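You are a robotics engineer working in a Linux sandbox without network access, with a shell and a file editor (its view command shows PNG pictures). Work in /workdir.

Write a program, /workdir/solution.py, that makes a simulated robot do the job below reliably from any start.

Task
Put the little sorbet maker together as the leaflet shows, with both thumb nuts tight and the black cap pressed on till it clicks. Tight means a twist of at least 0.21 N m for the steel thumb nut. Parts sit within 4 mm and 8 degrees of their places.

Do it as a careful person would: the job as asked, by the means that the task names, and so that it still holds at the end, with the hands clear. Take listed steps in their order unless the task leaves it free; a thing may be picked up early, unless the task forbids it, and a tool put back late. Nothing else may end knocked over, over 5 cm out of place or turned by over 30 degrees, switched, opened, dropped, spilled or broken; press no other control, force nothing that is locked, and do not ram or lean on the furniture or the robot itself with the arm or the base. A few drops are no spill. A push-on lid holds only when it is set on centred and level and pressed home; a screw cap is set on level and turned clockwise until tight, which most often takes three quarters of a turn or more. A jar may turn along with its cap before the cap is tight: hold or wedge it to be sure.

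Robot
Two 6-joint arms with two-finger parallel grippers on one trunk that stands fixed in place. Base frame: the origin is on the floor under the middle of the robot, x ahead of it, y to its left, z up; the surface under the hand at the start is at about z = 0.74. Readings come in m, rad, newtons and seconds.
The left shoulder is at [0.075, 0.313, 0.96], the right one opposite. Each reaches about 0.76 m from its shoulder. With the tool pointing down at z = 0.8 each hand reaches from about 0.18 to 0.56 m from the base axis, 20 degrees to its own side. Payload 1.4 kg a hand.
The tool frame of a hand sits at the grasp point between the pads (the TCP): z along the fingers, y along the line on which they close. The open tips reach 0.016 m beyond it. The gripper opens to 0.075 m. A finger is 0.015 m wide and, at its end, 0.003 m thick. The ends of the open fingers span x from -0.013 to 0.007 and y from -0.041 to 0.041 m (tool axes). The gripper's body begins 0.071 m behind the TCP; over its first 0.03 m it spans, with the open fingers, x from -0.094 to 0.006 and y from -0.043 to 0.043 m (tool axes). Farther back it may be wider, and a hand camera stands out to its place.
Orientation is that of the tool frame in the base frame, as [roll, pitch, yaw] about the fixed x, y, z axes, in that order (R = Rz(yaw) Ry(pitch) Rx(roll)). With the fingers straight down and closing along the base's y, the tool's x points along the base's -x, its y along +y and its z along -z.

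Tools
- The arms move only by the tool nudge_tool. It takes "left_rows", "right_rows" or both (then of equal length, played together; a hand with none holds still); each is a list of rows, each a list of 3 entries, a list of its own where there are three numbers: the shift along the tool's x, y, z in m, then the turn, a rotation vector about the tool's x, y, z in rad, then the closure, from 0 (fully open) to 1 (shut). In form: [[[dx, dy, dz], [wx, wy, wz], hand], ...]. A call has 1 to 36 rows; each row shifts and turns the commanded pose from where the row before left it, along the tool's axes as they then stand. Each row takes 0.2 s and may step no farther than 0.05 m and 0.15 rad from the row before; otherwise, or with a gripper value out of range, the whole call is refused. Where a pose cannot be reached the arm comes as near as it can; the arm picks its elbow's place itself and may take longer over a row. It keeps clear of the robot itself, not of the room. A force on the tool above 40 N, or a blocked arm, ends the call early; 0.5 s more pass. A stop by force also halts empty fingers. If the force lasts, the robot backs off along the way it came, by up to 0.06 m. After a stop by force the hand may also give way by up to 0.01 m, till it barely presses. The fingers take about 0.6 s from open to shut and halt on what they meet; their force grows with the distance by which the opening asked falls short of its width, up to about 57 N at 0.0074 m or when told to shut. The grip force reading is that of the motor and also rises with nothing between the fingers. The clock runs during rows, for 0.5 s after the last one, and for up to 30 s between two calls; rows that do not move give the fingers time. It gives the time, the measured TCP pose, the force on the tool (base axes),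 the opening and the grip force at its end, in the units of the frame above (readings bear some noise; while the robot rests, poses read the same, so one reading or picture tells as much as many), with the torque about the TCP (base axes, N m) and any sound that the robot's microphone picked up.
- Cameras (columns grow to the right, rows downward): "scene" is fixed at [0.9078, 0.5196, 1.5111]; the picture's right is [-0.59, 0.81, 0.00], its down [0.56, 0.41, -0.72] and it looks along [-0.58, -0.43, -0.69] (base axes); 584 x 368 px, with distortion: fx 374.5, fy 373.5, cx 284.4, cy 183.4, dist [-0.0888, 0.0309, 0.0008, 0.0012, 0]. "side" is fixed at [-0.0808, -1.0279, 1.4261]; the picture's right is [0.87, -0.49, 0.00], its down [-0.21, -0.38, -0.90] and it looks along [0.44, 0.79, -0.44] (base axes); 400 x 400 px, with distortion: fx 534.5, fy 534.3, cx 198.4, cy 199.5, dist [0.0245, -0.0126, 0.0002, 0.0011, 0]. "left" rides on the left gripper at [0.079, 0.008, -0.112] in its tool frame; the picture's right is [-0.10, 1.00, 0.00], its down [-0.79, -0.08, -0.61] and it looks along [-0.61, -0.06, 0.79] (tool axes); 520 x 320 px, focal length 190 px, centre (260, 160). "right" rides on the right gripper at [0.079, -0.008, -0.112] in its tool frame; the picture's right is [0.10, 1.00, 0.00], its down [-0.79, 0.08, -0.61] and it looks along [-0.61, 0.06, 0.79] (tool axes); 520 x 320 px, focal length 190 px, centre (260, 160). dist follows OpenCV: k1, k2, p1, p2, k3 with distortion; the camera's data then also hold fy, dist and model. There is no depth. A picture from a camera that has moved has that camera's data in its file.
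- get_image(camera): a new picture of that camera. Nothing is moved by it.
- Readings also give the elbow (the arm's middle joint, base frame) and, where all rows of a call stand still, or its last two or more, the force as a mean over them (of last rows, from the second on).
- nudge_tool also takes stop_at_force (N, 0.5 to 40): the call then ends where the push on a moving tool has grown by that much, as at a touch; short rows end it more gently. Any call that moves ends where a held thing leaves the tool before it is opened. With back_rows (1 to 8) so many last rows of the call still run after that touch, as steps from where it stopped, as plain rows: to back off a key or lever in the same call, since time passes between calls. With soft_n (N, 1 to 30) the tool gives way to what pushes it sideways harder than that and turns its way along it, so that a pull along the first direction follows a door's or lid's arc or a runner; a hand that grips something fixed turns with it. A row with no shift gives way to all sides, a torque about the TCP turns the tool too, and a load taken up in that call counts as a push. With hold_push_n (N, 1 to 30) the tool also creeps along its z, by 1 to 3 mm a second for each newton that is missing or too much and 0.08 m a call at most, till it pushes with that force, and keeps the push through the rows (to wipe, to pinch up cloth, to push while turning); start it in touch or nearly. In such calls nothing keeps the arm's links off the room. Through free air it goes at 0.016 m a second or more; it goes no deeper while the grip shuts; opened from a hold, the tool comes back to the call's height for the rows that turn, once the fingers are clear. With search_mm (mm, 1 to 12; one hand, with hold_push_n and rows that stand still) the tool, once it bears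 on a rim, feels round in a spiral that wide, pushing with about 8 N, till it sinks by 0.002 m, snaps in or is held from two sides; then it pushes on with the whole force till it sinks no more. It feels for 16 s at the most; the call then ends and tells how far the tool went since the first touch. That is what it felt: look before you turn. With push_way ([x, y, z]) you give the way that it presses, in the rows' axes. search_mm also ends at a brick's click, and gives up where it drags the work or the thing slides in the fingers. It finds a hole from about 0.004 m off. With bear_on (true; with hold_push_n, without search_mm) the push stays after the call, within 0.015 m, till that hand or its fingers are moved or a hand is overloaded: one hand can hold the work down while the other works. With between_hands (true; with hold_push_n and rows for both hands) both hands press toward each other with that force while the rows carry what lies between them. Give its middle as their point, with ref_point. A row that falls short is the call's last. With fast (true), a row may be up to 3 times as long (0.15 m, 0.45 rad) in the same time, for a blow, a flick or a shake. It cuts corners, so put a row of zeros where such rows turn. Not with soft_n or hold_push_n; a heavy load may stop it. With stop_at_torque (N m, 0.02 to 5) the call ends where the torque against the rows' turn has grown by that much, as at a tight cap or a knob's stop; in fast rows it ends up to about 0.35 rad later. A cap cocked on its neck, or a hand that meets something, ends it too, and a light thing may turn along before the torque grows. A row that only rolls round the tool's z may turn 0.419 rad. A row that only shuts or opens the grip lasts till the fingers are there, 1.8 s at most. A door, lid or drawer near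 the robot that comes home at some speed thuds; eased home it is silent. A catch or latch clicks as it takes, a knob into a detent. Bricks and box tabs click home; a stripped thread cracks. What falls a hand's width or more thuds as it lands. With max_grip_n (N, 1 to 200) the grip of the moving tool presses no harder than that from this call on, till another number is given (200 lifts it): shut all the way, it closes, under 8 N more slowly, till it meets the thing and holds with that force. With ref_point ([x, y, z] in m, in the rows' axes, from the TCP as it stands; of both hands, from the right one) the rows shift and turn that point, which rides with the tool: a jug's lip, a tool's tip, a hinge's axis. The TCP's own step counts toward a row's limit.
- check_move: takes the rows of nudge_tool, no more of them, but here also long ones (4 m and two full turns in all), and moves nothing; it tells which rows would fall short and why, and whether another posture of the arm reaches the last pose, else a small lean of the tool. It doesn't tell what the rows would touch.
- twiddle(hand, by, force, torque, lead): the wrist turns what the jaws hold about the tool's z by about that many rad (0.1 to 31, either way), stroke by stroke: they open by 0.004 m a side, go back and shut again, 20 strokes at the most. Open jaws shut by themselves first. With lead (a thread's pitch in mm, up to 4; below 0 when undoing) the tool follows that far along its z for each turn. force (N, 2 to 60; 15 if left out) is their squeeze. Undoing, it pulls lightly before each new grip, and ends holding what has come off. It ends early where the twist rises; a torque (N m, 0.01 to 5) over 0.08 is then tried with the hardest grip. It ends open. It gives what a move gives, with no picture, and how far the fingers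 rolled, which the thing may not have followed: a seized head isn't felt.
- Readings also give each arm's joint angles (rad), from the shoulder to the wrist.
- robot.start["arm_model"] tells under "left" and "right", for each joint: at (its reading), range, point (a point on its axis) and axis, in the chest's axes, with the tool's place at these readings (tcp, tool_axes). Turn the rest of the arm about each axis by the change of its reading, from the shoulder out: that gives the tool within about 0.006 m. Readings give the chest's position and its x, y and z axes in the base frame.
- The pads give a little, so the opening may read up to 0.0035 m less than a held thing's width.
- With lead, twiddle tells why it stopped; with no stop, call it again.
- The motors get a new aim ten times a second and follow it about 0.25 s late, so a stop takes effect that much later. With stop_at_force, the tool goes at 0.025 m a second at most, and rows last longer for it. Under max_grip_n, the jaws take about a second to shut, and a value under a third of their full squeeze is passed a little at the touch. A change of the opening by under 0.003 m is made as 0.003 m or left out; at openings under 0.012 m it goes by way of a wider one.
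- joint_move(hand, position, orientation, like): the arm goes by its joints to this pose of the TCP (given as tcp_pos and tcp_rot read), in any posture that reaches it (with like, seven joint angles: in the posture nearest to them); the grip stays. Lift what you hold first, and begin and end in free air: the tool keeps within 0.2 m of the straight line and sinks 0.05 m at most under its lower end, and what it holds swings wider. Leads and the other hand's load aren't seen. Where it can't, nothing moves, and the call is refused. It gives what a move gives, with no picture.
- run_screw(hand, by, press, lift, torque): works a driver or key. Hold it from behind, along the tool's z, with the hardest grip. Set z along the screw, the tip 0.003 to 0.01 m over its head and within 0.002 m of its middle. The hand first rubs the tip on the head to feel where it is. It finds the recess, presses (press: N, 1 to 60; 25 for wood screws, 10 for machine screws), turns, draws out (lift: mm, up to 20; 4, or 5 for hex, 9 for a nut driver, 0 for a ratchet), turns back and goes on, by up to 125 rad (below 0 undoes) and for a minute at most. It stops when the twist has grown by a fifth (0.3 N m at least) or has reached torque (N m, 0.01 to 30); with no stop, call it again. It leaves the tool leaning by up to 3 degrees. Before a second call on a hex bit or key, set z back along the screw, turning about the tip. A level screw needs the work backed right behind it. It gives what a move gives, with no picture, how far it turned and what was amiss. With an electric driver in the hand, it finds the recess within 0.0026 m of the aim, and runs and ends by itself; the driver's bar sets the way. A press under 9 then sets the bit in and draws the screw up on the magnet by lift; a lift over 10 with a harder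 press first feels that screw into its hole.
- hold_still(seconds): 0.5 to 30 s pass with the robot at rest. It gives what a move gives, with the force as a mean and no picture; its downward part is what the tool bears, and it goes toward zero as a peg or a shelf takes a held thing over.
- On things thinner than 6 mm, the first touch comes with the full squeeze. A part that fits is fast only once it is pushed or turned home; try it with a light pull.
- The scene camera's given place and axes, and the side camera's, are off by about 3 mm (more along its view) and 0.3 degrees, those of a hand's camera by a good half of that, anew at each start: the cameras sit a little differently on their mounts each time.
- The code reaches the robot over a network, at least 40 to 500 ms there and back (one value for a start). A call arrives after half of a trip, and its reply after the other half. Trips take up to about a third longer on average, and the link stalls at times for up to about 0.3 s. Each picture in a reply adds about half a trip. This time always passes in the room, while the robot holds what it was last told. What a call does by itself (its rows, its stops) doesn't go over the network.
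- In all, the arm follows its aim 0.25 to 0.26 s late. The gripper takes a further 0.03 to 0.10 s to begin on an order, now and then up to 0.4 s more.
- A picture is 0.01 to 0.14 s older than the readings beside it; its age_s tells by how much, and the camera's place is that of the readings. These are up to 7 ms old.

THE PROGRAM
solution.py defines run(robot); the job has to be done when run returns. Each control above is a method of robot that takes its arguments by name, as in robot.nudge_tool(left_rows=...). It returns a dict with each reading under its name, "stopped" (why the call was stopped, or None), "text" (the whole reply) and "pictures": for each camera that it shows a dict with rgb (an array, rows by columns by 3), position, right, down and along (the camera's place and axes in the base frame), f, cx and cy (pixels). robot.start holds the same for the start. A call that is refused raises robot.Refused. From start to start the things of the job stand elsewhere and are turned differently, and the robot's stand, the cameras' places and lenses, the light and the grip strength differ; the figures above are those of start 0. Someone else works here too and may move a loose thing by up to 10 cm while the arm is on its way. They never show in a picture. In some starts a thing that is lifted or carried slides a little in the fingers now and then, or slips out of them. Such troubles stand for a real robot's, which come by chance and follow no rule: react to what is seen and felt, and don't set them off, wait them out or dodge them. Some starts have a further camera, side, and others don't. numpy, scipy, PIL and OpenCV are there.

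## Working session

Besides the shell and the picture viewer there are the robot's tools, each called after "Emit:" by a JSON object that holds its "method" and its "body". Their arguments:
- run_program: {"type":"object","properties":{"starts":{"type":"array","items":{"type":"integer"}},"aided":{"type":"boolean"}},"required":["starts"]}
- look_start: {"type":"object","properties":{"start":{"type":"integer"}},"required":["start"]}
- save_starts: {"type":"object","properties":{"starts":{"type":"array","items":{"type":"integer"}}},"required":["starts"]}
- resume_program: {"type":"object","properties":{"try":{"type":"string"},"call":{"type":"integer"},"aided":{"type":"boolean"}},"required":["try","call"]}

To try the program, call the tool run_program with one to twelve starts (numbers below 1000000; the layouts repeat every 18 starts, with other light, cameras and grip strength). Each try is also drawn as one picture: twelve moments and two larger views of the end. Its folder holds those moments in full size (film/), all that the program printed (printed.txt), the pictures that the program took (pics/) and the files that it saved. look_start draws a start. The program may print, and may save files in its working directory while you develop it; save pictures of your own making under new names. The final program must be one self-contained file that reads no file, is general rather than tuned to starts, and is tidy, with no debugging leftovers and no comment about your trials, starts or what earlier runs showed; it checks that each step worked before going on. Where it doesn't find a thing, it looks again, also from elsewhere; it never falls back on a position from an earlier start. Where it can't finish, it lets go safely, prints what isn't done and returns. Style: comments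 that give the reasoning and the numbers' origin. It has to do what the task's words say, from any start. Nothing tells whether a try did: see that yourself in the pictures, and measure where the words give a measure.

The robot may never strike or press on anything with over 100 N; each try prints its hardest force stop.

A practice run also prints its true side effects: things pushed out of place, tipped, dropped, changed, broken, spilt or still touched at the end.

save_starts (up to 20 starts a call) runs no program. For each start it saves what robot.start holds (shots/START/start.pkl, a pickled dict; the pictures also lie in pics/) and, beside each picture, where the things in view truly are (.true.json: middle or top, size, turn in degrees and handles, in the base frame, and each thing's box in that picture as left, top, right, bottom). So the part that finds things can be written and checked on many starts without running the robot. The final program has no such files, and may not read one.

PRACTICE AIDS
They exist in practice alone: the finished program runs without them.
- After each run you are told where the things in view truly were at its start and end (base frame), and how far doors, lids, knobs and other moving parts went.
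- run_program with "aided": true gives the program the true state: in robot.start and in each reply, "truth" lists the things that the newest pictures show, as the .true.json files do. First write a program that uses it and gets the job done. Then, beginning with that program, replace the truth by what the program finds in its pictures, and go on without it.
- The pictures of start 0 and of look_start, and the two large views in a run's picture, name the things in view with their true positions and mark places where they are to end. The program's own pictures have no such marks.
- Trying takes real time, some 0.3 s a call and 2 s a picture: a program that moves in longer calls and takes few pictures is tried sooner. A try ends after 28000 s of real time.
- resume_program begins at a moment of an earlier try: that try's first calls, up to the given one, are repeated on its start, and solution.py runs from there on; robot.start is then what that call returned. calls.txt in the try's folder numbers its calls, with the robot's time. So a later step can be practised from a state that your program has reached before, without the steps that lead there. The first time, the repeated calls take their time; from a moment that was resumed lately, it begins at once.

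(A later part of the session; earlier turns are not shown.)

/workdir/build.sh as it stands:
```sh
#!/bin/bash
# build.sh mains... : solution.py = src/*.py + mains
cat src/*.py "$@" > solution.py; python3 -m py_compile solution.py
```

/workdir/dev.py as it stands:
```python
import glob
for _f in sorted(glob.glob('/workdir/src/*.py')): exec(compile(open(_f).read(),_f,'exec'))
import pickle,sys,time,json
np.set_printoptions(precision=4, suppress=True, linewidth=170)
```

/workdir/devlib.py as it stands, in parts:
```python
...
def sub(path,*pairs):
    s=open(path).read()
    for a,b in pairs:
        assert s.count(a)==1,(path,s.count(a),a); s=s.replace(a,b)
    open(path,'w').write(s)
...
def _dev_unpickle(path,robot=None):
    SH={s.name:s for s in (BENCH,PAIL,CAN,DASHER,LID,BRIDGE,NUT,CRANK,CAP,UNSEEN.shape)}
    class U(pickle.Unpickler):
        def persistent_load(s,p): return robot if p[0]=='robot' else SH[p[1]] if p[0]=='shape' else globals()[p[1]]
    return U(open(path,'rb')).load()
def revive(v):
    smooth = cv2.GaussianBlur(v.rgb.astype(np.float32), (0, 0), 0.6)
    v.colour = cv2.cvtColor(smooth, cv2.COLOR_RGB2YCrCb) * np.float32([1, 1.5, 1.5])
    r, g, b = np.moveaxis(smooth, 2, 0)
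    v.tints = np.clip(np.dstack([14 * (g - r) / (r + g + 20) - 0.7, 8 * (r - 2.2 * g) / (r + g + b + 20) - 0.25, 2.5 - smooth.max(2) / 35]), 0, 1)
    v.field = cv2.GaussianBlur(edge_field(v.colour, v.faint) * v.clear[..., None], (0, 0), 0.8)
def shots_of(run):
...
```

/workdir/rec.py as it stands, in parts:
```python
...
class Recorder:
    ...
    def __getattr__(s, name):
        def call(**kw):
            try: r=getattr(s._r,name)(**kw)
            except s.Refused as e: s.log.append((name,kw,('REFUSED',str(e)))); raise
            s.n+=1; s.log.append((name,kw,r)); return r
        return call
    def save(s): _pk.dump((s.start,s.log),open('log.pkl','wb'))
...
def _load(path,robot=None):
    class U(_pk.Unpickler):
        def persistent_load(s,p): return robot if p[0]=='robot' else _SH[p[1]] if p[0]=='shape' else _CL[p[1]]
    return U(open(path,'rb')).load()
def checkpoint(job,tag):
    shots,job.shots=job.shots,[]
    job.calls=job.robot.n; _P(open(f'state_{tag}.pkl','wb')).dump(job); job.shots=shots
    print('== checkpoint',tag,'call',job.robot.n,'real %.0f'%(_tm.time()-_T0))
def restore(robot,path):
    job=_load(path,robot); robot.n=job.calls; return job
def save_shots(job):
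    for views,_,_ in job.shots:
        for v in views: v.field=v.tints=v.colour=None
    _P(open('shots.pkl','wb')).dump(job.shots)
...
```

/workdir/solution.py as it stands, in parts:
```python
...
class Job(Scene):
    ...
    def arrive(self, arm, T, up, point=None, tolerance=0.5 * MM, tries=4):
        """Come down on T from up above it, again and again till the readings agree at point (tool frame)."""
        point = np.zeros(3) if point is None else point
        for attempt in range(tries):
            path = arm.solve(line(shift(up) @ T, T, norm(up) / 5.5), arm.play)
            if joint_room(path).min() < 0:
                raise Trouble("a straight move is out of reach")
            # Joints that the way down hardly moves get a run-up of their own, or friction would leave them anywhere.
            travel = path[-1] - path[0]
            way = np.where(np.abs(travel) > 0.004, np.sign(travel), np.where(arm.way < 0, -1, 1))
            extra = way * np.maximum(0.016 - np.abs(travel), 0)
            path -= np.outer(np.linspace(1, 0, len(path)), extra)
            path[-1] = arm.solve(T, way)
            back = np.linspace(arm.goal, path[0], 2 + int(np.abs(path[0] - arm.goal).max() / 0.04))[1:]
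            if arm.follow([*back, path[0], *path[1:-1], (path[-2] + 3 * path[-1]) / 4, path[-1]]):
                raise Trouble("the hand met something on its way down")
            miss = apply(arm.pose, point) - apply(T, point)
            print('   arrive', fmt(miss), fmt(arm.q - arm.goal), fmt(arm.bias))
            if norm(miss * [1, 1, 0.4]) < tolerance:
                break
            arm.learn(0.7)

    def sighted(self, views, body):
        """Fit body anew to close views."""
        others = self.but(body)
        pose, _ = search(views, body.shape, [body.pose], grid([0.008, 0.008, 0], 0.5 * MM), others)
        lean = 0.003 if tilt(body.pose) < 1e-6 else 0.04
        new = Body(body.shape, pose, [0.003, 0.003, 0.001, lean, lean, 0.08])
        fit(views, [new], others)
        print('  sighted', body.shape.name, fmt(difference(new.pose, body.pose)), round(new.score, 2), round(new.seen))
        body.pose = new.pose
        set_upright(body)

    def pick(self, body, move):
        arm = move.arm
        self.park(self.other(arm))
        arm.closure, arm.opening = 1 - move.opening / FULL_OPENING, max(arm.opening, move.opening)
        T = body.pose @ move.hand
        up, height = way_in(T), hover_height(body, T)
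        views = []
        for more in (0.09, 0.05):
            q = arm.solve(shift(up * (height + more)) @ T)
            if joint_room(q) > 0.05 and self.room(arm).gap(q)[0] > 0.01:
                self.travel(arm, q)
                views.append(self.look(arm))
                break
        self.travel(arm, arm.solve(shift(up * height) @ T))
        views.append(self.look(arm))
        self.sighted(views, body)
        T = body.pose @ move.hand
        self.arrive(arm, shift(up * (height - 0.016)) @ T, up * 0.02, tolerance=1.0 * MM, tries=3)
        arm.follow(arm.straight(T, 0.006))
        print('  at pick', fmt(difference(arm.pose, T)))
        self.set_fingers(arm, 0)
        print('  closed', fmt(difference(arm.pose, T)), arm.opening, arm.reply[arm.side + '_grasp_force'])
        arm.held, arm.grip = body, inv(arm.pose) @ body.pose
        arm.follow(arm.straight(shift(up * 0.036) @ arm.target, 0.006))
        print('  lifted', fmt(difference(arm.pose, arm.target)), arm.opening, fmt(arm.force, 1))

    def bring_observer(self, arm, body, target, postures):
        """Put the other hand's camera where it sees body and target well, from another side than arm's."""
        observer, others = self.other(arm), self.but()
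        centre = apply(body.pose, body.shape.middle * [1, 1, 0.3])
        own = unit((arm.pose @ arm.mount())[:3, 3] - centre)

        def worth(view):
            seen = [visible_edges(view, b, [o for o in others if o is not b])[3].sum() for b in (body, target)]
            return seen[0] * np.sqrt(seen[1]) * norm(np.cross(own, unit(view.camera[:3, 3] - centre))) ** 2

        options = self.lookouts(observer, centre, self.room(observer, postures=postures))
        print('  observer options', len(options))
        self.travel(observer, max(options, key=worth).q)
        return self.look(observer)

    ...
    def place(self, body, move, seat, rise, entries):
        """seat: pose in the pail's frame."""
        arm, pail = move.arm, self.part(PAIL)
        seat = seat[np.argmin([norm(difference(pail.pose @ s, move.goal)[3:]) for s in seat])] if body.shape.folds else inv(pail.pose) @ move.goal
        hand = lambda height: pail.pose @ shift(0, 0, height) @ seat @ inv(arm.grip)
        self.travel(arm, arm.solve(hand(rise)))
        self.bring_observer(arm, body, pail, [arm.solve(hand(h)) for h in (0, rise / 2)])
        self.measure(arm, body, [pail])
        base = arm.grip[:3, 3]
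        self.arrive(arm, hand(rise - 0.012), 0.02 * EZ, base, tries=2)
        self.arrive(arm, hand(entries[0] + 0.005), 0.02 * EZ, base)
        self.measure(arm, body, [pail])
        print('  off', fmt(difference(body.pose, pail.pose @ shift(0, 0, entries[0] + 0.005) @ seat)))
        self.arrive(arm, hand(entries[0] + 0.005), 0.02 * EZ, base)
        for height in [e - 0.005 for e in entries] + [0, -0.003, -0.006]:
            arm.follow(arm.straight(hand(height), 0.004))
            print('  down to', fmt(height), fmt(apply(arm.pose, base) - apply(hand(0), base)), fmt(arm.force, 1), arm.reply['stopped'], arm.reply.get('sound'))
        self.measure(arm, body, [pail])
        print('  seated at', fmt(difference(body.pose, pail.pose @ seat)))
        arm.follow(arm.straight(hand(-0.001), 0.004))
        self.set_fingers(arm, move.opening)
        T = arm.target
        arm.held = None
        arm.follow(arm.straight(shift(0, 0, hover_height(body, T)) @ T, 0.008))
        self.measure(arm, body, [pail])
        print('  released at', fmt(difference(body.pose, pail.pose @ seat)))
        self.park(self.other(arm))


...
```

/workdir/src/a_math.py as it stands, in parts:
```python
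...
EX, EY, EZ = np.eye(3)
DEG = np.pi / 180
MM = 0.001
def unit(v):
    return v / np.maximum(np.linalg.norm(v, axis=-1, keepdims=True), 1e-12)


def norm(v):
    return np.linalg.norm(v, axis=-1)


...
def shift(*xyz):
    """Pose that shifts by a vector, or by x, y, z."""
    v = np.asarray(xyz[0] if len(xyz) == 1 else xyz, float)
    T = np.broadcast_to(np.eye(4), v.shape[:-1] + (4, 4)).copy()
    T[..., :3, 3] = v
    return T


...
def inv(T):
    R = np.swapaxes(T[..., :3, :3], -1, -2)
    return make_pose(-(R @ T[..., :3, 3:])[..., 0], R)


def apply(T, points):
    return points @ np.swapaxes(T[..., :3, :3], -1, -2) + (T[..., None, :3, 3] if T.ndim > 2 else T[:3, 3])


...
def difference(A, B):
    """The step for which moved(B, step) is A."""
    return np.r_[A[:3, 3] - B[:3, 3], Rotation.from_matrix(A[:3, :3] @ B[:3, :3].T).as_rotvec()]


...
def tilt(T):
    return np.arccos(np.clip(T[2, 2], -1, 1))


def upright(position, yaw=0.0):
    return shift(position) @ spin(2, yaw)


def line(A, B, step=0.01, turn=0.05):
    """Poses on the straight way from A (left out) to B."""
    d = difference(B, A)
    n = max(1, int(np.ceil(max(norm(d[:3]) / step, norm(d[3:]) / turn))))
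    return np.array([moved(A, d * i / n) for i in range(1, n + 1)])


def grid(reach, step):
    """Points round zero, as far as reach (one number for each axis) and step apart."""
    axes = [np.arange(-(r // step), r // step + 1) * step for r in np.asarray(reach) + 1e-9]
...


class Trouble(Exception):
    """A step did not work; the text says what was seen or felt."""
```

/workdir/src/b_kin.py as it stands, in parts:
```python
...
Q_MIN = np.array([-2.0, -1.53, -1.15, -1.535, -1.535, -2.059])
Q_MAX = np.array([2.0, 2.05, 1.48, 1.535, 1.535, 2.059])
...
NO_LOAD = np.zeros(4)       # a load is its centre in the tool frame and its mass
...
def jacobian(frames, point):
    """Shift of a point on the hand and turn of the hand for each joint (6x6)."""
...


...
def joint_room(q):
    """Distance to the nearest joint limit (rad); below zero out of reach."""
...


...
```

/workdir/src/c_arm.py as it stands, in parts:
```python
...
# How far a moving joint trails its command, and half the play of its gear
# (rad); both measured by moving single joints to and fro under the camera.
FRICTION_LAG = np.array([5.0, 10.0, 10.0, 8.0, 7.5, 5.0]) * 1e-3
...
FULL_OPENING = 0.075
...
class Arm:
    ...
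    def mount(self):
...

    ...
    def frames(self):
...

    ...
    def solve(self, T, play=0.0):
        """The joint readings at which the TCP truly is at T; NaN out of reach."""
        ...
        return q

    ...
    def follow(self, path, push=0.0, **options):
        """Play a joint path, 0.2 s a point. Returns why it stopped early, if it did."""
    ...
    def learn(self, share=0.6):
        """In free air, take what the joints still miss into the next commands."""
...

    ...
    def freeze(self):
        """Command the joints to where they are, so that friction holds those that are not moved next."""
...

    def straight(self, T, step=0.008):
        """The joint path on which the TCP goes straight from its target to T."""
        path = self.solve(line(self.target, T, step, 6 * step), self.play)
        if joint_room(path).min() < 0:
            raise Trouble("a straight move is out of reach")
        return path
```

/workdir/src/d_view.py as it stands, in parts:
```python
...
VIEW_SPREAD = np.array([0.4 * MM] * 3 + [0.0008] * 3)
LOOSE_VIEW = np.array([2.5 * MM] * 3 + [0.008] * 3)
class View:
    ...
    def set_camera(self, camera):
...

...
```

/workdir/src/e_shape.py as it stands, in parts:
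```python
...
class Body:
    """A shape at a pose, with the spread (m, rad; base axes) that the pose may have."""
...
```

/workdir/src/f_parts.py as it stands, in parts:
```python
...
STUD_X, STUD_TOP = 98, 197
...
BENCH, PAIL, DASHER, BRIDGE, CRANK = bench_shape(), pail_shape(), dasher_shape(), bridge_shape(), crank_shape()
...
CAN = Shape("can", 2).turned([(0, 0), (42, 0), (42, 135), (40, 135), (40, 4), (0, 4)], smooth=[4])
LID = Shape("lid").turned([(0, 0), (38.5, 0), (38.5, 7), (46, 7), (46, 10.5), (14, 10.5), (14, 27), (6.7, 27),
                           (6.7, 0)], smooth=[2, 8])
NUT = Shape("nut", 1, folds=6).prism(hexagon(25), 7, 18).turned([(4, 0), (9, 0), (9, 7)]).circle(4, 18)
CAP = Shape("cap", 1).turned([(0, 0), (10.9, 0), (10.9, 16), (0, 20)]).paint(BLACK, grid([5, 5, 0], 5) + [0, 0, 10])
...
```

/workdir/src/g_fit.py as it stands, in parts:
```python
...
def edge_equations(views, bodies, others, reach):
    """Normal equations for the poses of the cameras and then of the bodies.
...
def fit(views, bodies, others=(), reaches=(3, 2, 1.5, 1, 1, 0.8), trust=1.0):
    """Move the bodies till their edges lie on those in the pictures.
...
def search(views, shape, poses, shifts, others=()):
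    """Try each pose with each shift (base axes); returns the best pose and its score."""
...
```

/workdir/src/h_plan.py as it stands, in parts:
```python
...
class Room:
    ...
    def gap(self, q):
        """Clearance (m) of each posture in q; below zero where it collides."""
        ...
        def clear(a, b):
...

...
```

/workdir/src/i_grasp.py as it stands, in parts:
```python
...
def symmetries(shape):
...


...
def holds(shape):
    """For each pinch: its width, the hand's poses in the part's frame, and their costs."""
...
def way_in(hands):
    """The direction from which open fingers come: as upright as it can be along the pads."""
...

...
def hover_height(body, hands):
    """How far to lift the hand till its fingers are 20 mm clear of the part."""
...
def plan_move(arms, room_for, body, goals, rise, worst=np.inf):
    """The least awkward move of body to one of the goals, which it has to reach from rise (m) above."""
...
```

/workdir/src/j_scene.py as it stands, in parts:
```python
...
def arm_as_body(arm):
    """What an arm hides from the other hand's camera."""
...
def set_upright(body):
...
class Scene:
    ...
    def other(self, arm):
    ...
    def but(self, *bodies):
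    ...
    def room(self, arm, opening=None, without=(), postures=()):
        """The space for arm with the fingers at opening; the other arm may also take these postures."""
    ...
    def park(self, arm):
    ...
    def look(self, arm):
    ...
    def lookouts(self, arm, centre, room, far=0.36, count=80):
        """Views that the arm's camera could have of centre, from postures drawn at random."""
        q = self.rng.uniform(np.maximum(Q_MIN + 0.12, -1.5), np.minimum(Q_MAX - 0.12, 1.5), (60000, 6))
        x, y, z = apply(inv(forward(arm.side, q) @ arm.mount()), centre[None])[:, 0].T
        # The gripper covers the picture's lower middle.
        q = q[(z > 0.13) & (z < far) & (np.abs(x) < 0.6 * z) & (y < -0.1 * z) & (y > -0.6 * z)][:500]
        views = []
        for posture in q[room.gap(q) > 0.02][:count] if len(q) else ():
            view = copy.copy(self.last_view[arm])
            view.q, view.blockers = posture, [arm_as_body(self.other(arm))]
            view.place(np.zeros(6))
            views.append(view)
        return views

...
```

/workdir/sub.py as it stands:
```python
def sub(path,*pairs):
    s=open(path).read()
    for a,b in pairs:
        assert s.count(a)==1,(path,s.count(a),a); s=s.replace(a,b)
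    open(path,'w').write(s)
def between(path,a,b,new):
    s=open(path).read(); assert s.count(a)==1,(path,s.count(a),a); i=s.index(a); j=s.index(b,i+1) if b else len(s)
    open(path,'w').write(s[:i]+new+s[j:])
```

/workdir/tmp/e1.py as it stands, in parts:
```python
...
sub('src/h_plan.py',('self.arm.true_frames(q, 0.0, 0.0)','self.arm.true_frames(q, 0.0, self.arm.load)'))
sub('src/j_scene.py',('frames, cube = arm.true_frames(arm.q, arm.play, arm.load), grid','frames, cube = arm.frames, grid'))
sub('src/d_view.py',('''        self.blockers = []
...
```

View /workdir/tmp/a.png

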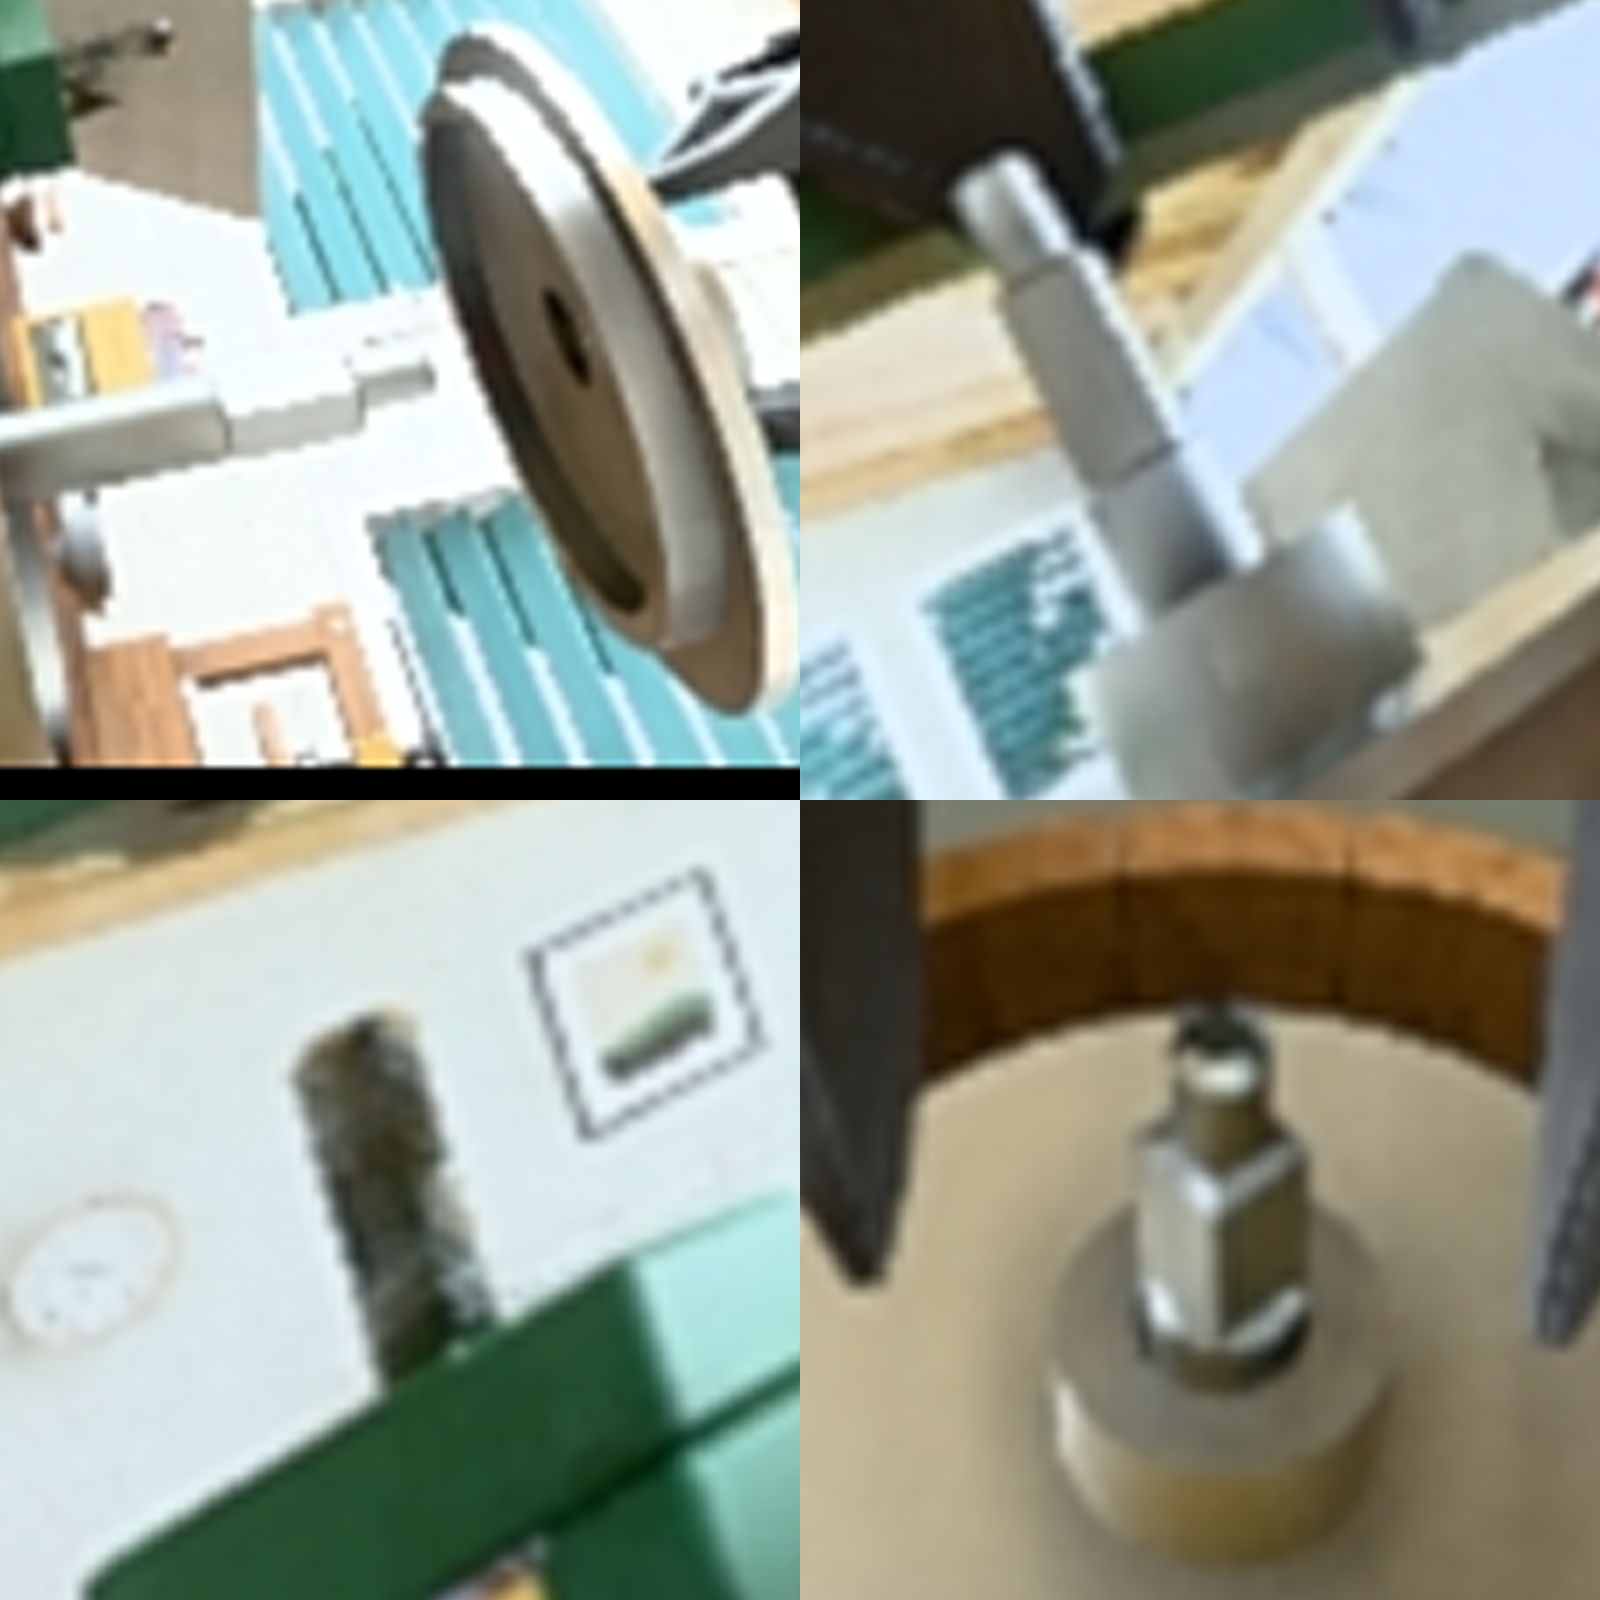

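```bash
cd /workdir; cat > src/k_job.py <<'E'

# ----------------------------------------------------------------------------
# The job.
# ----------------------------------------------------------------------------
def fmt(v, k=1e3): return np.round(np.asarray(v) * k, 1).tolist()


class Step:
    """How a part goes in. Heights (mm) are those of the part's origin in the frame of what it meets."""

    def __init__(self, shape, mass, seat, entries, x=0, yaw=0.0):
        self.shape, self.mass, self.entries = shape, mass, entries
        self.seat = upright(np.array([x, 0, seat]) * MM, yaw)       # in the pail's frame
        # The points of the part that have to be in line, in its own frame.
        self.probes = np.array([[x, 0, 0] for x in ((-STUD_X, STUD_X) if shape is BRIDGE else (0,))]) * MM


# Each entry: what the part meets, at which height of that, and the play (mm) if it is so little that it needs care.
FLOOR = {PAIL: 0, CAN: 14, DASHER: 18}
STEPS = [Step(CAN, 0.28, 14, [(PAIL, 30, 1.3)]),
         Step(DASHER, 0.15, 18, [(CAN, 135, None)]),
         Step(LID, 0.16, 142, [(DASHER, 189, None), (DASHER, 178, None), (DASHER, 158, None), (CAN, 135, 1.5)]),
         Step(BRIDGE, 0.42, 172, [(DASHER, 196, None), (DASHER, 185, None), (PAIL, STUD_TOP, 0.9), (DASHER, 165, None)]),
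         Step(NUT, 0.05, 184, [(PAIL, STUD_TOP, 0.6)], x=STUD_X),
         Step(NUT, 0.05, 184, [(PAIL, STUD_TOP, 0.6)], x=-STUD_X),
         Step(CRANK, 0.1, 184, [(DASHER, 196, 1.5), (DASHER, 185, 0.6)], yaw=90 * DEG),
         Step(CAP, 0.01, 203, [(DASHER, 196, 0.8)])]
HOVER = 4.5 * MM


def align(view, body, others, reach=0.012):
    """The shift across the line of sight that puts body's edges on those in the picture."""
    sight = unit(apply(body.pose, body.shape.middle) - view.camera[:3, 3])
    right = unit(np.cross(view.camera[:3, 1], sight))
    pose, _ = search([view], body.shape, [body.pose], grid([reach] * 2, 0.7 * MM) @ [right, np.cross(sight, right)], others)
    return pose[:3, 3] - body.position


class Job(Scene):
    def part(self, shape, k=0):
        return [body for body in self.things if body.shape is shape][k]

    def set_fingers(self, arm, opening, **options):
        arm.closure = float(np.clip(1 - opening / FULL_OPENING, 0, 1))
        arm.follow([arm.goal] * 3, **options)

    def arrive(self, arm, T, up, learn=0.5):
        """Come down on T from up above it."""
        path = arm.solve(line(shift(up) @ T, T, norm(up) / 4.5), arm.play)
        if joint_room(path).min() < 0:
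            raise Trouble("a straight move is out of reach")
        # Joints that the way down hardly moves get a run-up of their own, or friction would leave them anywhere.
        travel = path[-1] - path[0]
        way = np.where(np.abs(travel) > 0.004, np.sign(travel), np.where(arm.way < 0, -1, 1))
        extra = way * np.maximum(0.016 - np.abs(travel), 0)
        path -= np.outer(np.linspace(1, 0, len(path)), extra)
        path[-1] = arm.solve(T, way)
        back = np.linspace(arm.goal, path[0], 2 + int(np.abs(path[0] - arm.goal).max() / 0.04))[1:]
        if arm.follow([*back, path[0], *path[1:-1], (path[-2] + 3 * path[-1]) / 4, path[-1]]):
            raise Trouble("the hand met something on its way down")
        print('   arrive', fmt(difference(arm.pose, T)), fmt(arm.q - arm.goal), fmt(arm.bias))
        arm.learn(learn)

    def sighted(self, views, body):
        """Fit body anew to close views."""
        others = self.but(body)
        pose, _ = search(views, body.shape, [body.pose], grid([0.008, 0.008, 0], 0.5 * MM), others)
        lean = 0.005 if tilt(body.pose) < 1e-6 else 0.04
        new = Body(body.shape, pose, [0.003, 0.003, 0.0015, lean, lean, 0.08])
        fit(views, [new], others, trust=0.3)
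        print('  sighted', body.shape.name, fmt(difference(new.pose, body.pose)), round(new.score, 2), round(new.seen))
        self.record(views, [new], others)
        body.pose = new.pose
        set_upright(body)

    def pick(self, body, move, mass):
        arm = move.arm
        self.park(self.other(arm))
        arm.closure, arm.opening = 1 - move.opening / FULL_OPENING, max(arm.opening, move.opening)
        T = body.pose @ move.hand
        up, height = way_in(T), hover_height(body, T)
        views = []
        for more in (0.09, 0.05):
            q = arm.solve(shift(up * (height + more)) @ T)
            if joint_room(q) > 0.05 and self.room(arm).gap(q)[0] > 0.01:
                self.travel(arm, q)
                views.append(self.look(arm))
                break
        self.travel(arm, arm.solve(shift(up * height) @ T))
        views.append(self.look(arm))
        self.sighted(views, body)
        T = body.pose @ move.hand
        for _ in range(3):
            self.arrive(arm, shift(up * (height - 0.016)) @ T, up * 0.02)
            if norm(difference(arm.pose, arm.target)[:3]) < 1.5 * MM:
                break
        arm.follow(arm.straight(T, 0.006))
        print('  at pick', fmt(difference(arm.pose, T)))
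        self.set_fingers(arm, 0)
        print('  closed', fmt(difference(arm.pose, T)), arm.opening, arm.reply[arm.side + '_grasp_force'])
        arm.held, arm.grip = body, inv(arm.pose) @ body.pose
        arm.load = np.r_[apply(arm.grip, body.shape.middle), mass]
        arm.follow(arm.straight(shift(up * 0.036) @ arm.target, 0.006))
        print('  lifted', fmt(difference(arm.pose, arm.target)), arm.opening, fmt(arm.force, 1))
        self.check_grip(arm)

    def check_grip(self, arm):
        """See how the part sits in the fingers."""
        view, body = self.look(arm), arm.held
        others = self.but(body)
        new = Body(body.shape, shift(align(view, body, others, 0.006)) @ body.pose, [0.0015] * 3 + [0.03] * 3)
        fit([view], [new], others, trust=0.2)
        print('  grip', fmt(difference(new.pose, body.pose)), round(new.score, 2), round(new.seen))
        self.record([view], [new], others)
        arm.grip = inv(view.tool) @ new.pose
        return view

    def bring_observer(self, arm, step, targets, postures):
        """Put the other hand's camera where it best tells how the held part lies to its targets."""
        observer, own = self.other(arm), copy.copy(self.last_view[arm])
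        own.colour, own.q = None, postures[0]
        own.place(own.rest)
        held = Body(step.shape, own.tool @ arm.grip, [0.002] * 3 + [0.03] * 3)
        bodies = [held] + [Body(t.shape, t.pose, [0.003] * 3 + [0.02] * 3) for t in targets]
        others = self.but(arm.held, *targets)
        probes = apply(held.pose, step.probes)
        # How the probes shift against each target when the cameras and the bodies move.
        rows = []
        for k, target in enumerate(targets, 1):
            for probe in probes:
                J = np.zeros((2 + len(bodies), 3, 6))
                J[2] = np.c_[np.eye(3), np.cross(np.eye(3), probe - held.position).T]
                J[2 + k] = -np.c_[np.eye(3), np.cross(np.eye(3), probe - target.position).T]
                rows.append(np.hstack(J) * [[1], [1], [0.4]])
        rows = np.vstack(rows)
        known = np.diag(np.concatenate([VIEW_SPREAD, LOOSE_VIEW] + [b.spread for b in bodies]) ** -2)
        index = np.r_[0:6, 12:len(known)]
        known[np.ix_(index, index)] += 0.03 * edge_equations([own], bodies, others, 1)[0]
        hand = arm_as_body(arm)
        hand.pose = own.tool

        def doubt(view):
            view.blockers, H = [hand], known.copy()
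            H[6:, 6:] += 0.03 * edge_equations([view], bodies, others, 1)[0]
            return np.trace(rows @ np.linalg.solve(H, rows.T))

        centre = probes.mean(0)
        options = [view for view in self.lookouts(observer, centre, self.room(observer, postures=postures), count=120)
                   if unit(view.camera[:3, 3] - centre)[2] > 0.15][:60]
        best = min(options, key=doubt)
        print('  observer options', len(options), best.q.round(2), fmt(best.camera[:3, 3] - centre), fmt(np.sqrt(doubt(best) / len(rows) * 3)))
        self.travel(observer, best.q)

    def move_pail(self, change):
        for body in self.assembled:
            body.pose = change @ body.pose

    def measure(self, arm, body, targets):
        """Fit the part and what it is to meet to both hands' pictures; the working hand's camera sets the frame."""
        pail = self.part(PAIL)
        own = self.check_grip(arm) if arm.held else self.look(arm)
        side = self.look(self.other(arm))
        side.spread = LOOSE_VIEW
        # The other arm's calibration may be a centimetre off in such a posture, so the pail tells where its camera is.
        others = self.but(pail)
        side.set_camera(shift(-align(side, pail, others)) @ side.camera)
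        side.set_camera(*fit([side], [Body(PAIL, pail.pose, [1e-5] * 6)], others, (4, 3, 2, 1.5), 0.1))
        change = shift(-align(side, body, self.but(body), 0.006))
        side.set_camera(change @ side.camera)
        self.move_pail(change)
        old = list(dict.fromkeys([body, pail, *targets]))
        new = [Body(b.shape, b.pose, [0.002] * 3 + [0.03 if b is body else 0.01] * 3) for b in old]
        others = self.but(*old)
        cameras = fit([own, side], new, others, trust=0.1)
        for b, n in zip(old, new):
            print('  measured', b.shape.name, fmt(difference(n.pose, b.pose)), round(n.score, 2), round(n.seen), fmt(difference(inv(new[1].pose) @ n.pose, np.eye(4))))
        print('    change', fmt(change[:3, 3]), 'side', fmt(side.rest), 'pail', fmt(new[1].position), fmt(tilt(new[1].pose)))
        self.move_pail(new[1].pose @ inv(pail.pose))
        for b, n in zip(old, new):
            b.pose = n.pose
        if arm.held:
            arm.grip = inv(own.tool) @ body.pose
        own.set_camera(cameras[0]); side.set_camera(cameras[1])
        self.record([own, side], new, others)
        own.set_camera(own.frames[6] @ arm.mount())

    def record(self, views, bodies, others):
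        self.shots.append(([copy.copy(v) for v in views], [copy.copy(b) for b in bodies], [copy.copy(b) for b in others]))

    def trim(self, arm, probes, wanted, tolerance):
        """Set the wrist so that the shoulder alone will lower the probes (tool frame) onto the wanted points.

        A joint that moves stops anywhere within some mrad, but one at rest stays put. So only the joints that
        have to are moved, again and again till the readings agree.
        """
        joints = np.arange(3, 4 + len(probes))
        for attempt in range(7):
            now = apply(arm.pose, probes)
            J = np.array([jacobian(arm.frames, point)[:3] for point in now])
            dip = (wanted - now)[:, 2].mean() / J[:, 2, 1].mean()
            miss = (now + J[..., 1] * dip - wanted)[:, :2]
            print('    trim', fmt(miss), fmt((now - wanted)[:, 2]))
            if norm(miss).max() < tolerance:
                break
            levers = J[:, :2, joints].reshape(-1, len(joints))
            change = np.zeros(6)
            change[joints] = np.linalg.lstsq(levers, -miss.ravel(), rcond=None)[0]
            change[joints] *= np.abs(change[joints]) * np.abs(levers).max(0) > 0.4 * tolerance
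            if not change.any():
                break
            arm.freeze()
            goal = arm.goal + np.clip(change, -0.04, 0.04)
            run_up = np.sign(change) * np.maximum(np.abs(goal - arm.goal), 0.016)
            arm.follow([goal - run_up * share for share in (1, 1, 0.7, 0.4, 0.15, 0)])
            arm.bias += 0.25 * np.clip(arm.goal - arm.q, -0.01, 0.01) * (change != 0)

    def dip(self, arm, point, drop):
        """Lower a point (tool frame) by the shoulder alone; the pail's top is about level with it."""
        arm.freeze()
        turn = -drop / jacobian(arm.frames, apply(arm.pose, point))[2, 1]
        arm.follow(np.linspace(arm.goal, arm.goal + turn * np.eye(6)[1], 5)[1:])

    def place(self, body, move, step, last=True):
        arm, pail = move.arm, self.part(PAIL)
        seat = inv(pail.pose) @ move.goal
        if body.shape.folds:
            seat = min(step.seat @ symmetries(body.shape), key=lambda T: norm(difference(T, seat)[3:]))

        def at(shape, height):
            """The part's pose when its origin is at this height (m) of a thing in the pail."""
            pose = pail.pose @ seat
            pose[:3, 3] = apply(self.part(shape).pose, np.r_[seat[:2, 3], height])
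            return pose

        def above(shape, height):
            """How far the part's highest probe is above that."""
            return (apply(arm.pose @ arm.grip, step.probes) - apply(at(shape, height), step.probes))[:, 2].max()

        def hand(shape, height):
            return at(shape, height) @ inv(arm.grip)

        targets = list(dict.fromkeys(self.part(shape) for shape, _, _ in step.entries))
        first = step.entries[0][0], step.entries[0][1] * MM
        start = max(first[1] + 0.02, (0.165 if body.shape is CAN else 0))
        self.travel(arm, arm.solve(hand(first[0], start)))
        heights = [(shape, height * MM + HOVER) for shape, height, play in step.entries if play] + [(first[0], start), (PAIL, seat[2, 3])]
        self.bring_observer(arm, step, targets, [arm.solve(hand(*h)) for h in heights])
        self.measure(arm, body, targets)
        for shape, height, play in step.entries:
            height *= MM
            if not play:
                if shape is first[0] and height == first[1]:
                    self.arrive(arm, hand(shape, height + HOVER), 0.015 * EZ)
                arm.follow(arm.straight(hand(shape, height - 0.005), 0.004))
                print('  through', shape.name, fmt(height), fmt(above(shape, height)))
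                if above(shape, height) < -2.5 * MM:
                    continue
            for attempt in range(12):
                if attempt == 0 and above(shape, height) > 0.025:
                    arm.follow(arm.straight(hand(shape, height + HOVER + 0.012)))
                if attempt % 2 == 0:
                    self.arrive(arm, hand(shape, height + HOVER), 0.012 * EZ, 0.3)
                    self.measure(arm, body, targets)
                else:
                    self.dip(arm, arm.grip[:3, 3], above(shape, height) - HOVER)
                aside = (play or 1) * MM * 0.55 * np.sqrt(attempt) * np.array([np.cos(2.4 * attempt), np.sin(2.4 * attempt), 0])
                self.trim(arm, apply(arm.grip, step.probes), apply(at(shape, height), step.probes) + aside, 0.4 * (play or 1) * MM)
                self.dip(arm, arm.grip[:3, 3], above(shape, height) + 0.007)
                print('  peck', shape.name, fmt(height), fmt(aside), fmt(apply(arm.pose @ arm.grip, step.probes) - apply(at(shape, height), step.probes)), fmt(arm.force, 1), arm.reply.get('sound'))
                if above(shape, height) < -2.5 * MM or not last:
                    break
            else:
                raise Trouble(f"the {body.shape.name} does not go in")
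        self.hand_at = hand
        if not last:
            return
        arm.follow(arm.straight(hand(PAIL, seat[2, 3] - 0.003), 0.004))
        print('  seat', fmt(difference(arm.pose @ arm.grip, at(PAIL, seat[2, 3]))), fmt(arm.force, 1))
        self.release(arm, move.opening)
        self.measure(arm, body, targets)
        print('  released at', fmt(difference(body.pose, pail.pose @ seat)))
        self.assembled.append(body)
        self.park(self.other(arm))

    def release(self, arm, opening):
        body = arm.held
        body.pose = arm.pose @ arm.grip
        arm.held, arm.load = None, NO_LOAD
        arm.freeze()
        self.set_fingers(arm, opening)
        T = arm.target
        arm.follow(arm.straight(shift(0, 0, hover_height(body, T)) @ T, 0.008))

E
python3 - <<'E'
import sys; sys.path.insert(0,'/workdir')
from sub import *
sub('src/j_scene.py',('''        q = self.rng.uniform(np.maximum(Q_MIN + 0.12, -1.5), np.minimum(Q_MAX - 0.12, 1.5), (60000, 6))
''','''        # The wrist is bent no farther than in the survey, where the calibration holds.
        q = self.rng.uniform([-1.5, -1.0, -1.0, -0.4, -1.0, -1.7], [1.5, 1.3, 1.2, 1.42, 1.0, 1.7], (60000, 6))
'''),
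('''            view.q, view.blockers = posture, [arm_as_body(self.other(arm))]
''','''            view.q, view.blockers, view.colour = posture, [arm_as_body(self.other(arm))], None
'''))
sub('rec.py',('''            try: r=getattr(s._r,name)(**kw)
''','''            t0=_tm.time()
            try: r=getattr(s._r,name)(**kw)
'''),('s.log.append((name,kw,r)); return r','s.log.append((name,kw,r)); r["real"]=(t0,_tm.time()); return r'),
('''    job=_load(path,robot); robot.n=job.calls; return job''','''    job=_load(path,robot); robot.n=job.calls
    for x in job.arms+list(job.last_view.values()):
        if np.isscalar(x.load): x.load=NO_LOAD; x.spread=VIEW_SPREAD
    return job'''),
('''        for v in views: v.field=v.tints=v.colour=None''','''        for v in views: v.field=v.tints=v.colour=None; v.clear=v.clear.astype(np.uint8)'''))
sub('devlib.py',('def revive(v):\n','def revive(v):\n    v.clear=v.clear.astype(np.float32)\n'))
E
cat > t6.py <<'E'
def rise_of(step): return 0.15 if step.shape is CAN else (FLOOR[step.entries[0][0]]+step.entries[0][1]+20)*MM-step.seat[2,3]
def run(robot):
    robot=Recorder(robot); J=restore(robot,'/workdir/runs/014_start9/state_dasher.pkl'); J.shots=[]
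    J.assembled=[J.part(s) for s in (PAIL,CAN,DASHER)]
    try:
        for step in STEPS[2:4]:
            S=step.shape; b=J.part(S)
            for a in J.arms: J.park(a)
            m=plan_move(J.arms,J.room,b,J.part(PAIL).pose@step.seat@symmetries(S),rise_of(step)); print(S.name,m.arm.side,m.cost)
            J.pick(b,m,step.mass); J.place(b,m,step); checkpoint(J,S.name)
    except Exception: print(_tb.format_exc())
    finally: robot.save(); save_shots(J)
E
./build.sh rec.py t6.py
cat > tmp/r6.py <<'E'
# offline smoke test of bring_observer / measure on recorded data
import sys; sys.path.insert(0,'/workdir')
from devlib import *
import devlib
st,log=pickle.load(open('runs/014_start9/log.pkl','rb'))
class Fake:
    Refused=RuntimeError
    def __init__(s): s.start=st
J=devlib._dev_unpickle('runs/014_start9/state_lid.pkl',Fake())
for x in J.arms+list(J.last_view.values()): x.load=NO_LOAD; x.spread=VIEW_SPREAD
J.assembled=[J.part(s) for s in (PAIL,CAN,DASHER,LID)]; J.shots=[]
S=shots_of('014_start9'); V,B,O=S[13]; arm=J.arms[0]; b=J.part(BRIDGE)
for v in V: v.arm=J.arms[v.arm.side=='right']; v.arm.q=v.arm.goal=v.q; v.arm.opening=v.opening; J.last_view[v.arm]=v
arm.held=b; arm.grip=inv(V[0].tool)@B[0].pose
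J.look=lambda a: J.last_view[a]
J.travel=lambda a,q: None
t=time.time(); J.measure(arm,b,[J.part(DASHER),J.part(PAIL)]); print(time.time()-t)
t=time.time(); J.bring_observer(arm,STEPS[3],[J.part(DASHER),J.part(PAIL)],[arm.q]); print(time.time()-t)
E
python3 tmp/r6.py
```

```text
  grip [0.5, 0.9, 0.1, -6.5, 5.4, -2.7] 0.69 111
  measured bridge [1.1, 1.3, 0.5, 8.0, -6.1, 3.8] 0.64 337 [1.9, -0.2, 218.1, -11.4, -3.4, -3.1]
  measured pail [-2.3, -0.5, -0.7, 0.7, -0.6, 0.1] 0.67 488 [0.0, 0.0, 0.0, 0.0, 0.0, 0.0]
  measured dasher [-0.7, 0.3, 0.1, -1.3, -3.5, 0.4] 0.63 41 [2.5, -1.7, 17.0, 4.3, -5.2, -20.4]
    change [-0.0, -0.0, -0.0] side [0.9, -0.5, -1.5, 3.5, -1.4, 0.7] pail [323.5, -37.1, 739.0] 4.4
0.2208874225616455
  observer options 60 [-0.13  0.37  0.01  1.21  0.91  1.51] [114.4, -201.7, 209.1] 3.4
1.4426076412200928
```

```bash
cd /workdir; python3 - <<'E'
import sys; sys.path.insert(0,'/workdir')
from sub import *
sub('src/k_job.py',('self.bring_observer(arm, step, targets, [','self.bring_observer(arm, step, list(dict.fromkeys(self.part(shape) for shape, _, play in step.entries if play)) or targets, ['))
E
./build.sh rec.py t6.py
```

```text
(no output)
```

Emit:
{"method": "resume_program", "body": {"try": "014_start9", "call": 128, "aided": true}}

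```text
start 9: the program ran to its end; ended at 352 s after 28 calls; force stops 0; side effects: none; picture: runs/015_start9/film.png
truly, at the start (base frame, m): little sorbet pail middle [0.322, -0.036, 0.838], turned 160.0 degrees; little cream can middle [0.446, -0.223, 0.807], turned -105.0 degrees; little dasher middle [0.339, -0.375, 0.838], turned -116.0 degrees; can lid middle [0.308, -0.221, 0.753], turned -98.0 degrees; iron bridge middle [0.465, 0.227, 0.766], turned -90.0 degrees; little crank middle [0.383, 0.176, 0.777], turned -27.0 degrees; steel thumb nut middle [0.387, 0.384, 0.749], turned 82.0 degrees; steel thumb nut middle [0.272, 0.243, 0.749], turned -100.0 degrees; shaft cap middle [0.499, 0.027, 0.75], turned -119.0 degrees; brass column middle [0.318, 0.445, 0.79], turned -90.0 degrees; sorbet maker leaflet middle [0.629, 0.167, 0.873], turned -90.0 degrees; roof knob middle [0.318, 0.49, 0.763], turned -90.0 degrees; feeder flower middle [0.318, 0.53, 0.763], turned -90.0 degrees; feeder roof middle [0.438, 0.483, 0.757], turned -90.0 degrees
truly, at the end (base frame, m): little sorbet pail middle [0.322, -0.036, 0.838], turned 160.0 degrees; little cream can middle [0.322, -0.036, 0.821], turned -36.0 degrees; little dasher middle [0.323, -0.036, 0.856], turned -22.0 degrees; can lid middle [0.323, -0.035, 0.895], turned 48.0 degrees; iron bridge middle [0.465, 0.227, 0.766], turned -90.0 degrees; little crank middle [0.383, 0.176, 0.777], turned -27.0 degrees; steel thumb nut middle [0.387, 0.384, 0.749], turned 82.0 degrees; steel thumb nut middle [0.272, 0.243, 0.749], turned -100.0 degrees; shaft cap middle [0.499, 0.027, 0.75], turned -119.0 degrees; feeder flower middle [0.318, 0.53, 0.763], turned -90.0 degrees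; brass column middle [0.318, 0.445, 0.79], turned -90.0 degrees; feeder flower middle [0.318, 0.575, 0.763], turned -90.0 degrees; roof knob middle [0.318, 0.49, 0.763], turned -90.0 degrees; feeder flower middle [0.318, 0.62, 0.763], turned -90.0 degrees; feeder flower middle [0.318, 0.665, 0.763], turned -90.0 degrees; feeder roof middle [0.438, 0.483, 0.757], turned -90.0 degrees
1] 0.75 159
  measured lid [-0.1, 0.1, -0.2, -3.6, -5.0, -0.1] 0.67 321 [-4.2, -6.0, 228.4, -8.9, 0.4, -271.0]
  measured pail [1.1, -1.4, -0.4, -0.7, -2.3, 3.6] 0.7 615 [0.0, 0.0, 0.0, 0.0, 0.0, 0.0]
  measured dasher [-0.1, -1.5, 0.1, 3.4, 3.2, 0.7] 0.54 149 [0.2, 0.3, 17.4, 4.8, -6.1, -26.8]
  measured can [2.2, 0.1, -0.6, 3.1, -4.4, 0.0] 0.69 248 [-0.6, 0.3, 15.3, 5.5, 7.3, -1568.4]
    change [-1.7, 0.6, 1.1] side [-1.7, 0.5, 1.0, -2.5, -0.7, -1.0] pail [320.8, -35.6, 739.6] 3.9
   arrive [1.0, 1.3, 0.3, 4.4, -5.4, -1.3] [0.8, 0.3, -1.1, -6.0, -1.6, 2.1] [-1.3, -1.6, -1.3, 0.3, 4.2, -4.9]
  through dasher 189.0 -5.4
  through dasher 178.0 -7.1
  through dasher 158.0 -5.5
   arrive [0.0, -0.4, -0.2, 3.4, 2.2, 5.0] [-2.4, -3.0, 4.5, -2.8, 3.9, -7.4] [-1.7, -1.8, -0.7, 3.4, 5.0, -5.9]
  grip [0.2, -0.1, 0.4, 5.0, -2.1, -0.0] 0.75 147
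  measured lid [-0.2, -0.0, -0.5, -9.7, 2.5, 0.1] 0.75 312 [-0.8, -1.9, 155.7, 0.1, -5.4, -258.0]
  measured pail [0.6, -0.2, -0.8, -2.8, -1.7, 1.8] 0.71 641 [0.0, 0.0, 0.0, 0.0, 0.0, 0.0]
  measured dasher [0.6, 0.2, 0.2, -0.6, 2.3, -0.1] 0.66 58 [0.2, -0.0, 18.5, 4.2, -10.6, -28.7]
  measured can [0.4, 0.7, -0.8, 0.3, -0.0, -0.0] 0.71 126 [-0.2, -0.5, 15.3, 5.8, 3.5, -1570.2]
    change [-0.0, -0.0, -0.0] side [-1.0, -0.5, 1.0, -2.7, -1.5, -1.1] pail [321.4, -35.8, 738.8] 0.7
    trim [[0.0, -0.4]] [5.4]
  peck can 135.0 [0.0, 0.0, 0.0] [[-1.1, -2.4, -6.2]] [-1.2, -2.1, 0.2] None
  seat [0.7, -0.1, 1.7, -3.1, -6.8, 3.7] [2.3, 3.1, 2.6]
  measured lid [1.3, 1.3, 0.5, -8.5, 9.8, -0.1] 0.73 345 [-1.0, -1.6, 143.4, 11.2, -0.5, -252.4]
  measured pail [1.2, -0.0, -0.1, -1.9, -2.7, -5.8] 0.69 712 [0.0, 0.0, 0.0, 0.0, 0.0, 0.0]
  measured dasher [0.1, 0.3, -0.8, 0.0, 0.3, -0.3] 0.63 89 [1.3, 0.0, 17.8, 3.4, -14.1, -23.1]
  measured can [0.7, 0.4, 0.1, -0.5, 1.7, -0.0] 0.72 34 [0.3, -0.7, 15.5, 9.5, -0.0, -1564.4]
    change [-0.3, -0.3, 0.9] side [-1.3, -0.3, 0.9, -3.7, -3.2, -0.7] pail [322.3, -36.1, 739.6] 3.0
  released at [1.5, 1.1, 1.4, -9.7, 5.7, 9.4]
Traceback (most recent call last):
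  File "solution.py", line 1828, in run
    J.pick(b,m,step.mass); J.place(b,m,step); checkpoint(J,S.name)
                                              ~~~~~~~~~~^^^^^^^^^^
  File "solution.py", line 1807, in checkpoint
    job.calls=job.robot.n; _P(open(f'state_{tag}.pkl','wb')).dump(job); job.shots=shots
                           ~~~~~~~~~~~~~~~~~~~~~~~~~~~~~~~~~~~~~~^^^^^
AttributeError: Can't get local object 'Job.place.<locals>.hand'
```

```bash
cd /workdir; cat runs/015_start9/printed.txt | head -20| cut -c1-200; tail -3 runs/015_start9/calls.txt; cat > tmp/r7.py <<'E'
import sys,pickle,numpy as np
st,log=pickle.load(open('/workdir/runs/'+sys.argv[1]+'/log.pkl','rb'))
t=st['t']; tot={}; prev=None
for n,k,r in log:
    if not isinstance(r,dict): continue
    a,b=r['real']; d=tot.setdefault(n,[0,0,0]); d[0]+=1; d[1]+=b-a
    if prev: e=tot.setdefault('cpu',[0,0,0]); e[1]+=a-prev
    prev=b
    if 't' in r: d[2]+=r['t']-t; t=r['t']
print({k:np.round(v,1).tolist() for k,v in tot.items()})
E
python3 tmp/r7.py 015_start9
```

```text
lid right 0.904019314180923
  sighted lid [3.1, 0.8, 1.9, 0.7, -5.1, -0.0] 0.83 330
   arrive [0.9, -0.9, -0.3, -2.1, 1.4, 4.8] [-2.3, 4.2, -4.8, 2.4, -1.7, -7.1] [-3.5, -1.0, -5.9, 0.1, 2.8, -8.1]
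  at pick [1.7, 0.4, 2.0, -1.6, -3.0, 6.8]
  closed [1.8, 0.6, 2.0, 0.3, -2.9, 2.8] 0.027 55.4
  lifted [1.5, 0.5, 0.4, -1.2, -4.2, 1.8] 0.027 [-1.1, 0.2, -3.9]
  grip [1.8, 1.0, -0.6, 2.1, -10.3, 0.0] 0.73 159
  observer options 60 [-0.38  0.64 -0.29  0.95 -0.74  0.35] [70.0, 204.1, 80.2] 1.7
  grip [-0.0, -0.0, -0.2, 0.1, 7.4, 0.1] 0.75 159
  measured lid [-0.1, 0.1, -0.2, -3.6, -5.0, -0.1] 0.67 321 [-4.2, -6.0, 228.4, -8.9, 0.4, -271.0]
  measured pail [1.1, -1.4, -0.4, -0.7, -2.3, 3.6] 0.7 615 [0.0, 0.0, 0.0, 0.0, 0.0, 0.0]
  measured dasher [-0.1, -1.5, 0.1, 3.4, 3.2, 0.7] 0.54 149 [0.2, 0.3, 17.4, 4.8, -6.1, -26.8]
  measured can [2.2, 0.1, -0.6, 3.1, -4.4, 0.0] 0.69 248 [-0.6, 0.3, 15.3, 5.5, 7.3, -1568.4]
    change [-1.7, 0.6, 1.1] side [-1.7, 0.5, 1.0, -2.5, -0.7, -1.0] pail [320.8, -35.6, 739.6] 3.9
   arrive [1.0, 1.3, 0.3, 4.4, -5.4, -1.3] [0.8, 0.3, -1.1, -6.0, -1.6, 2.1] [-1.3, -1.6, -1.3, 0.3, 4.2, -4.9]
  through dasher 189.0 -5.4
  through dasher 178.0 -7.1
  through dasher 158.0 -5.5
   arrive [0.0, -0.4, -0.2, 3.4, 2.2, 5.0] [-2.4, -3.0, 4.5, -2.8, 3.9, -7.4] [-1.7, -1.8, -0.7, 3.4, 5.0, -5.9]
  grip [0.2, -0.1, 0.4, 5.0, -2.1, -0.0] 0.75 147
154 346.4 s get_image
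155 346.6 s get_image
156 352.1 s nudge_tool
{'nudge_tool': [19.0, 125.1, 53.7], 'cpu': [0.0, 3.4, 0.0], 'get_image': [9.0, 9.1, 0.0]}
```

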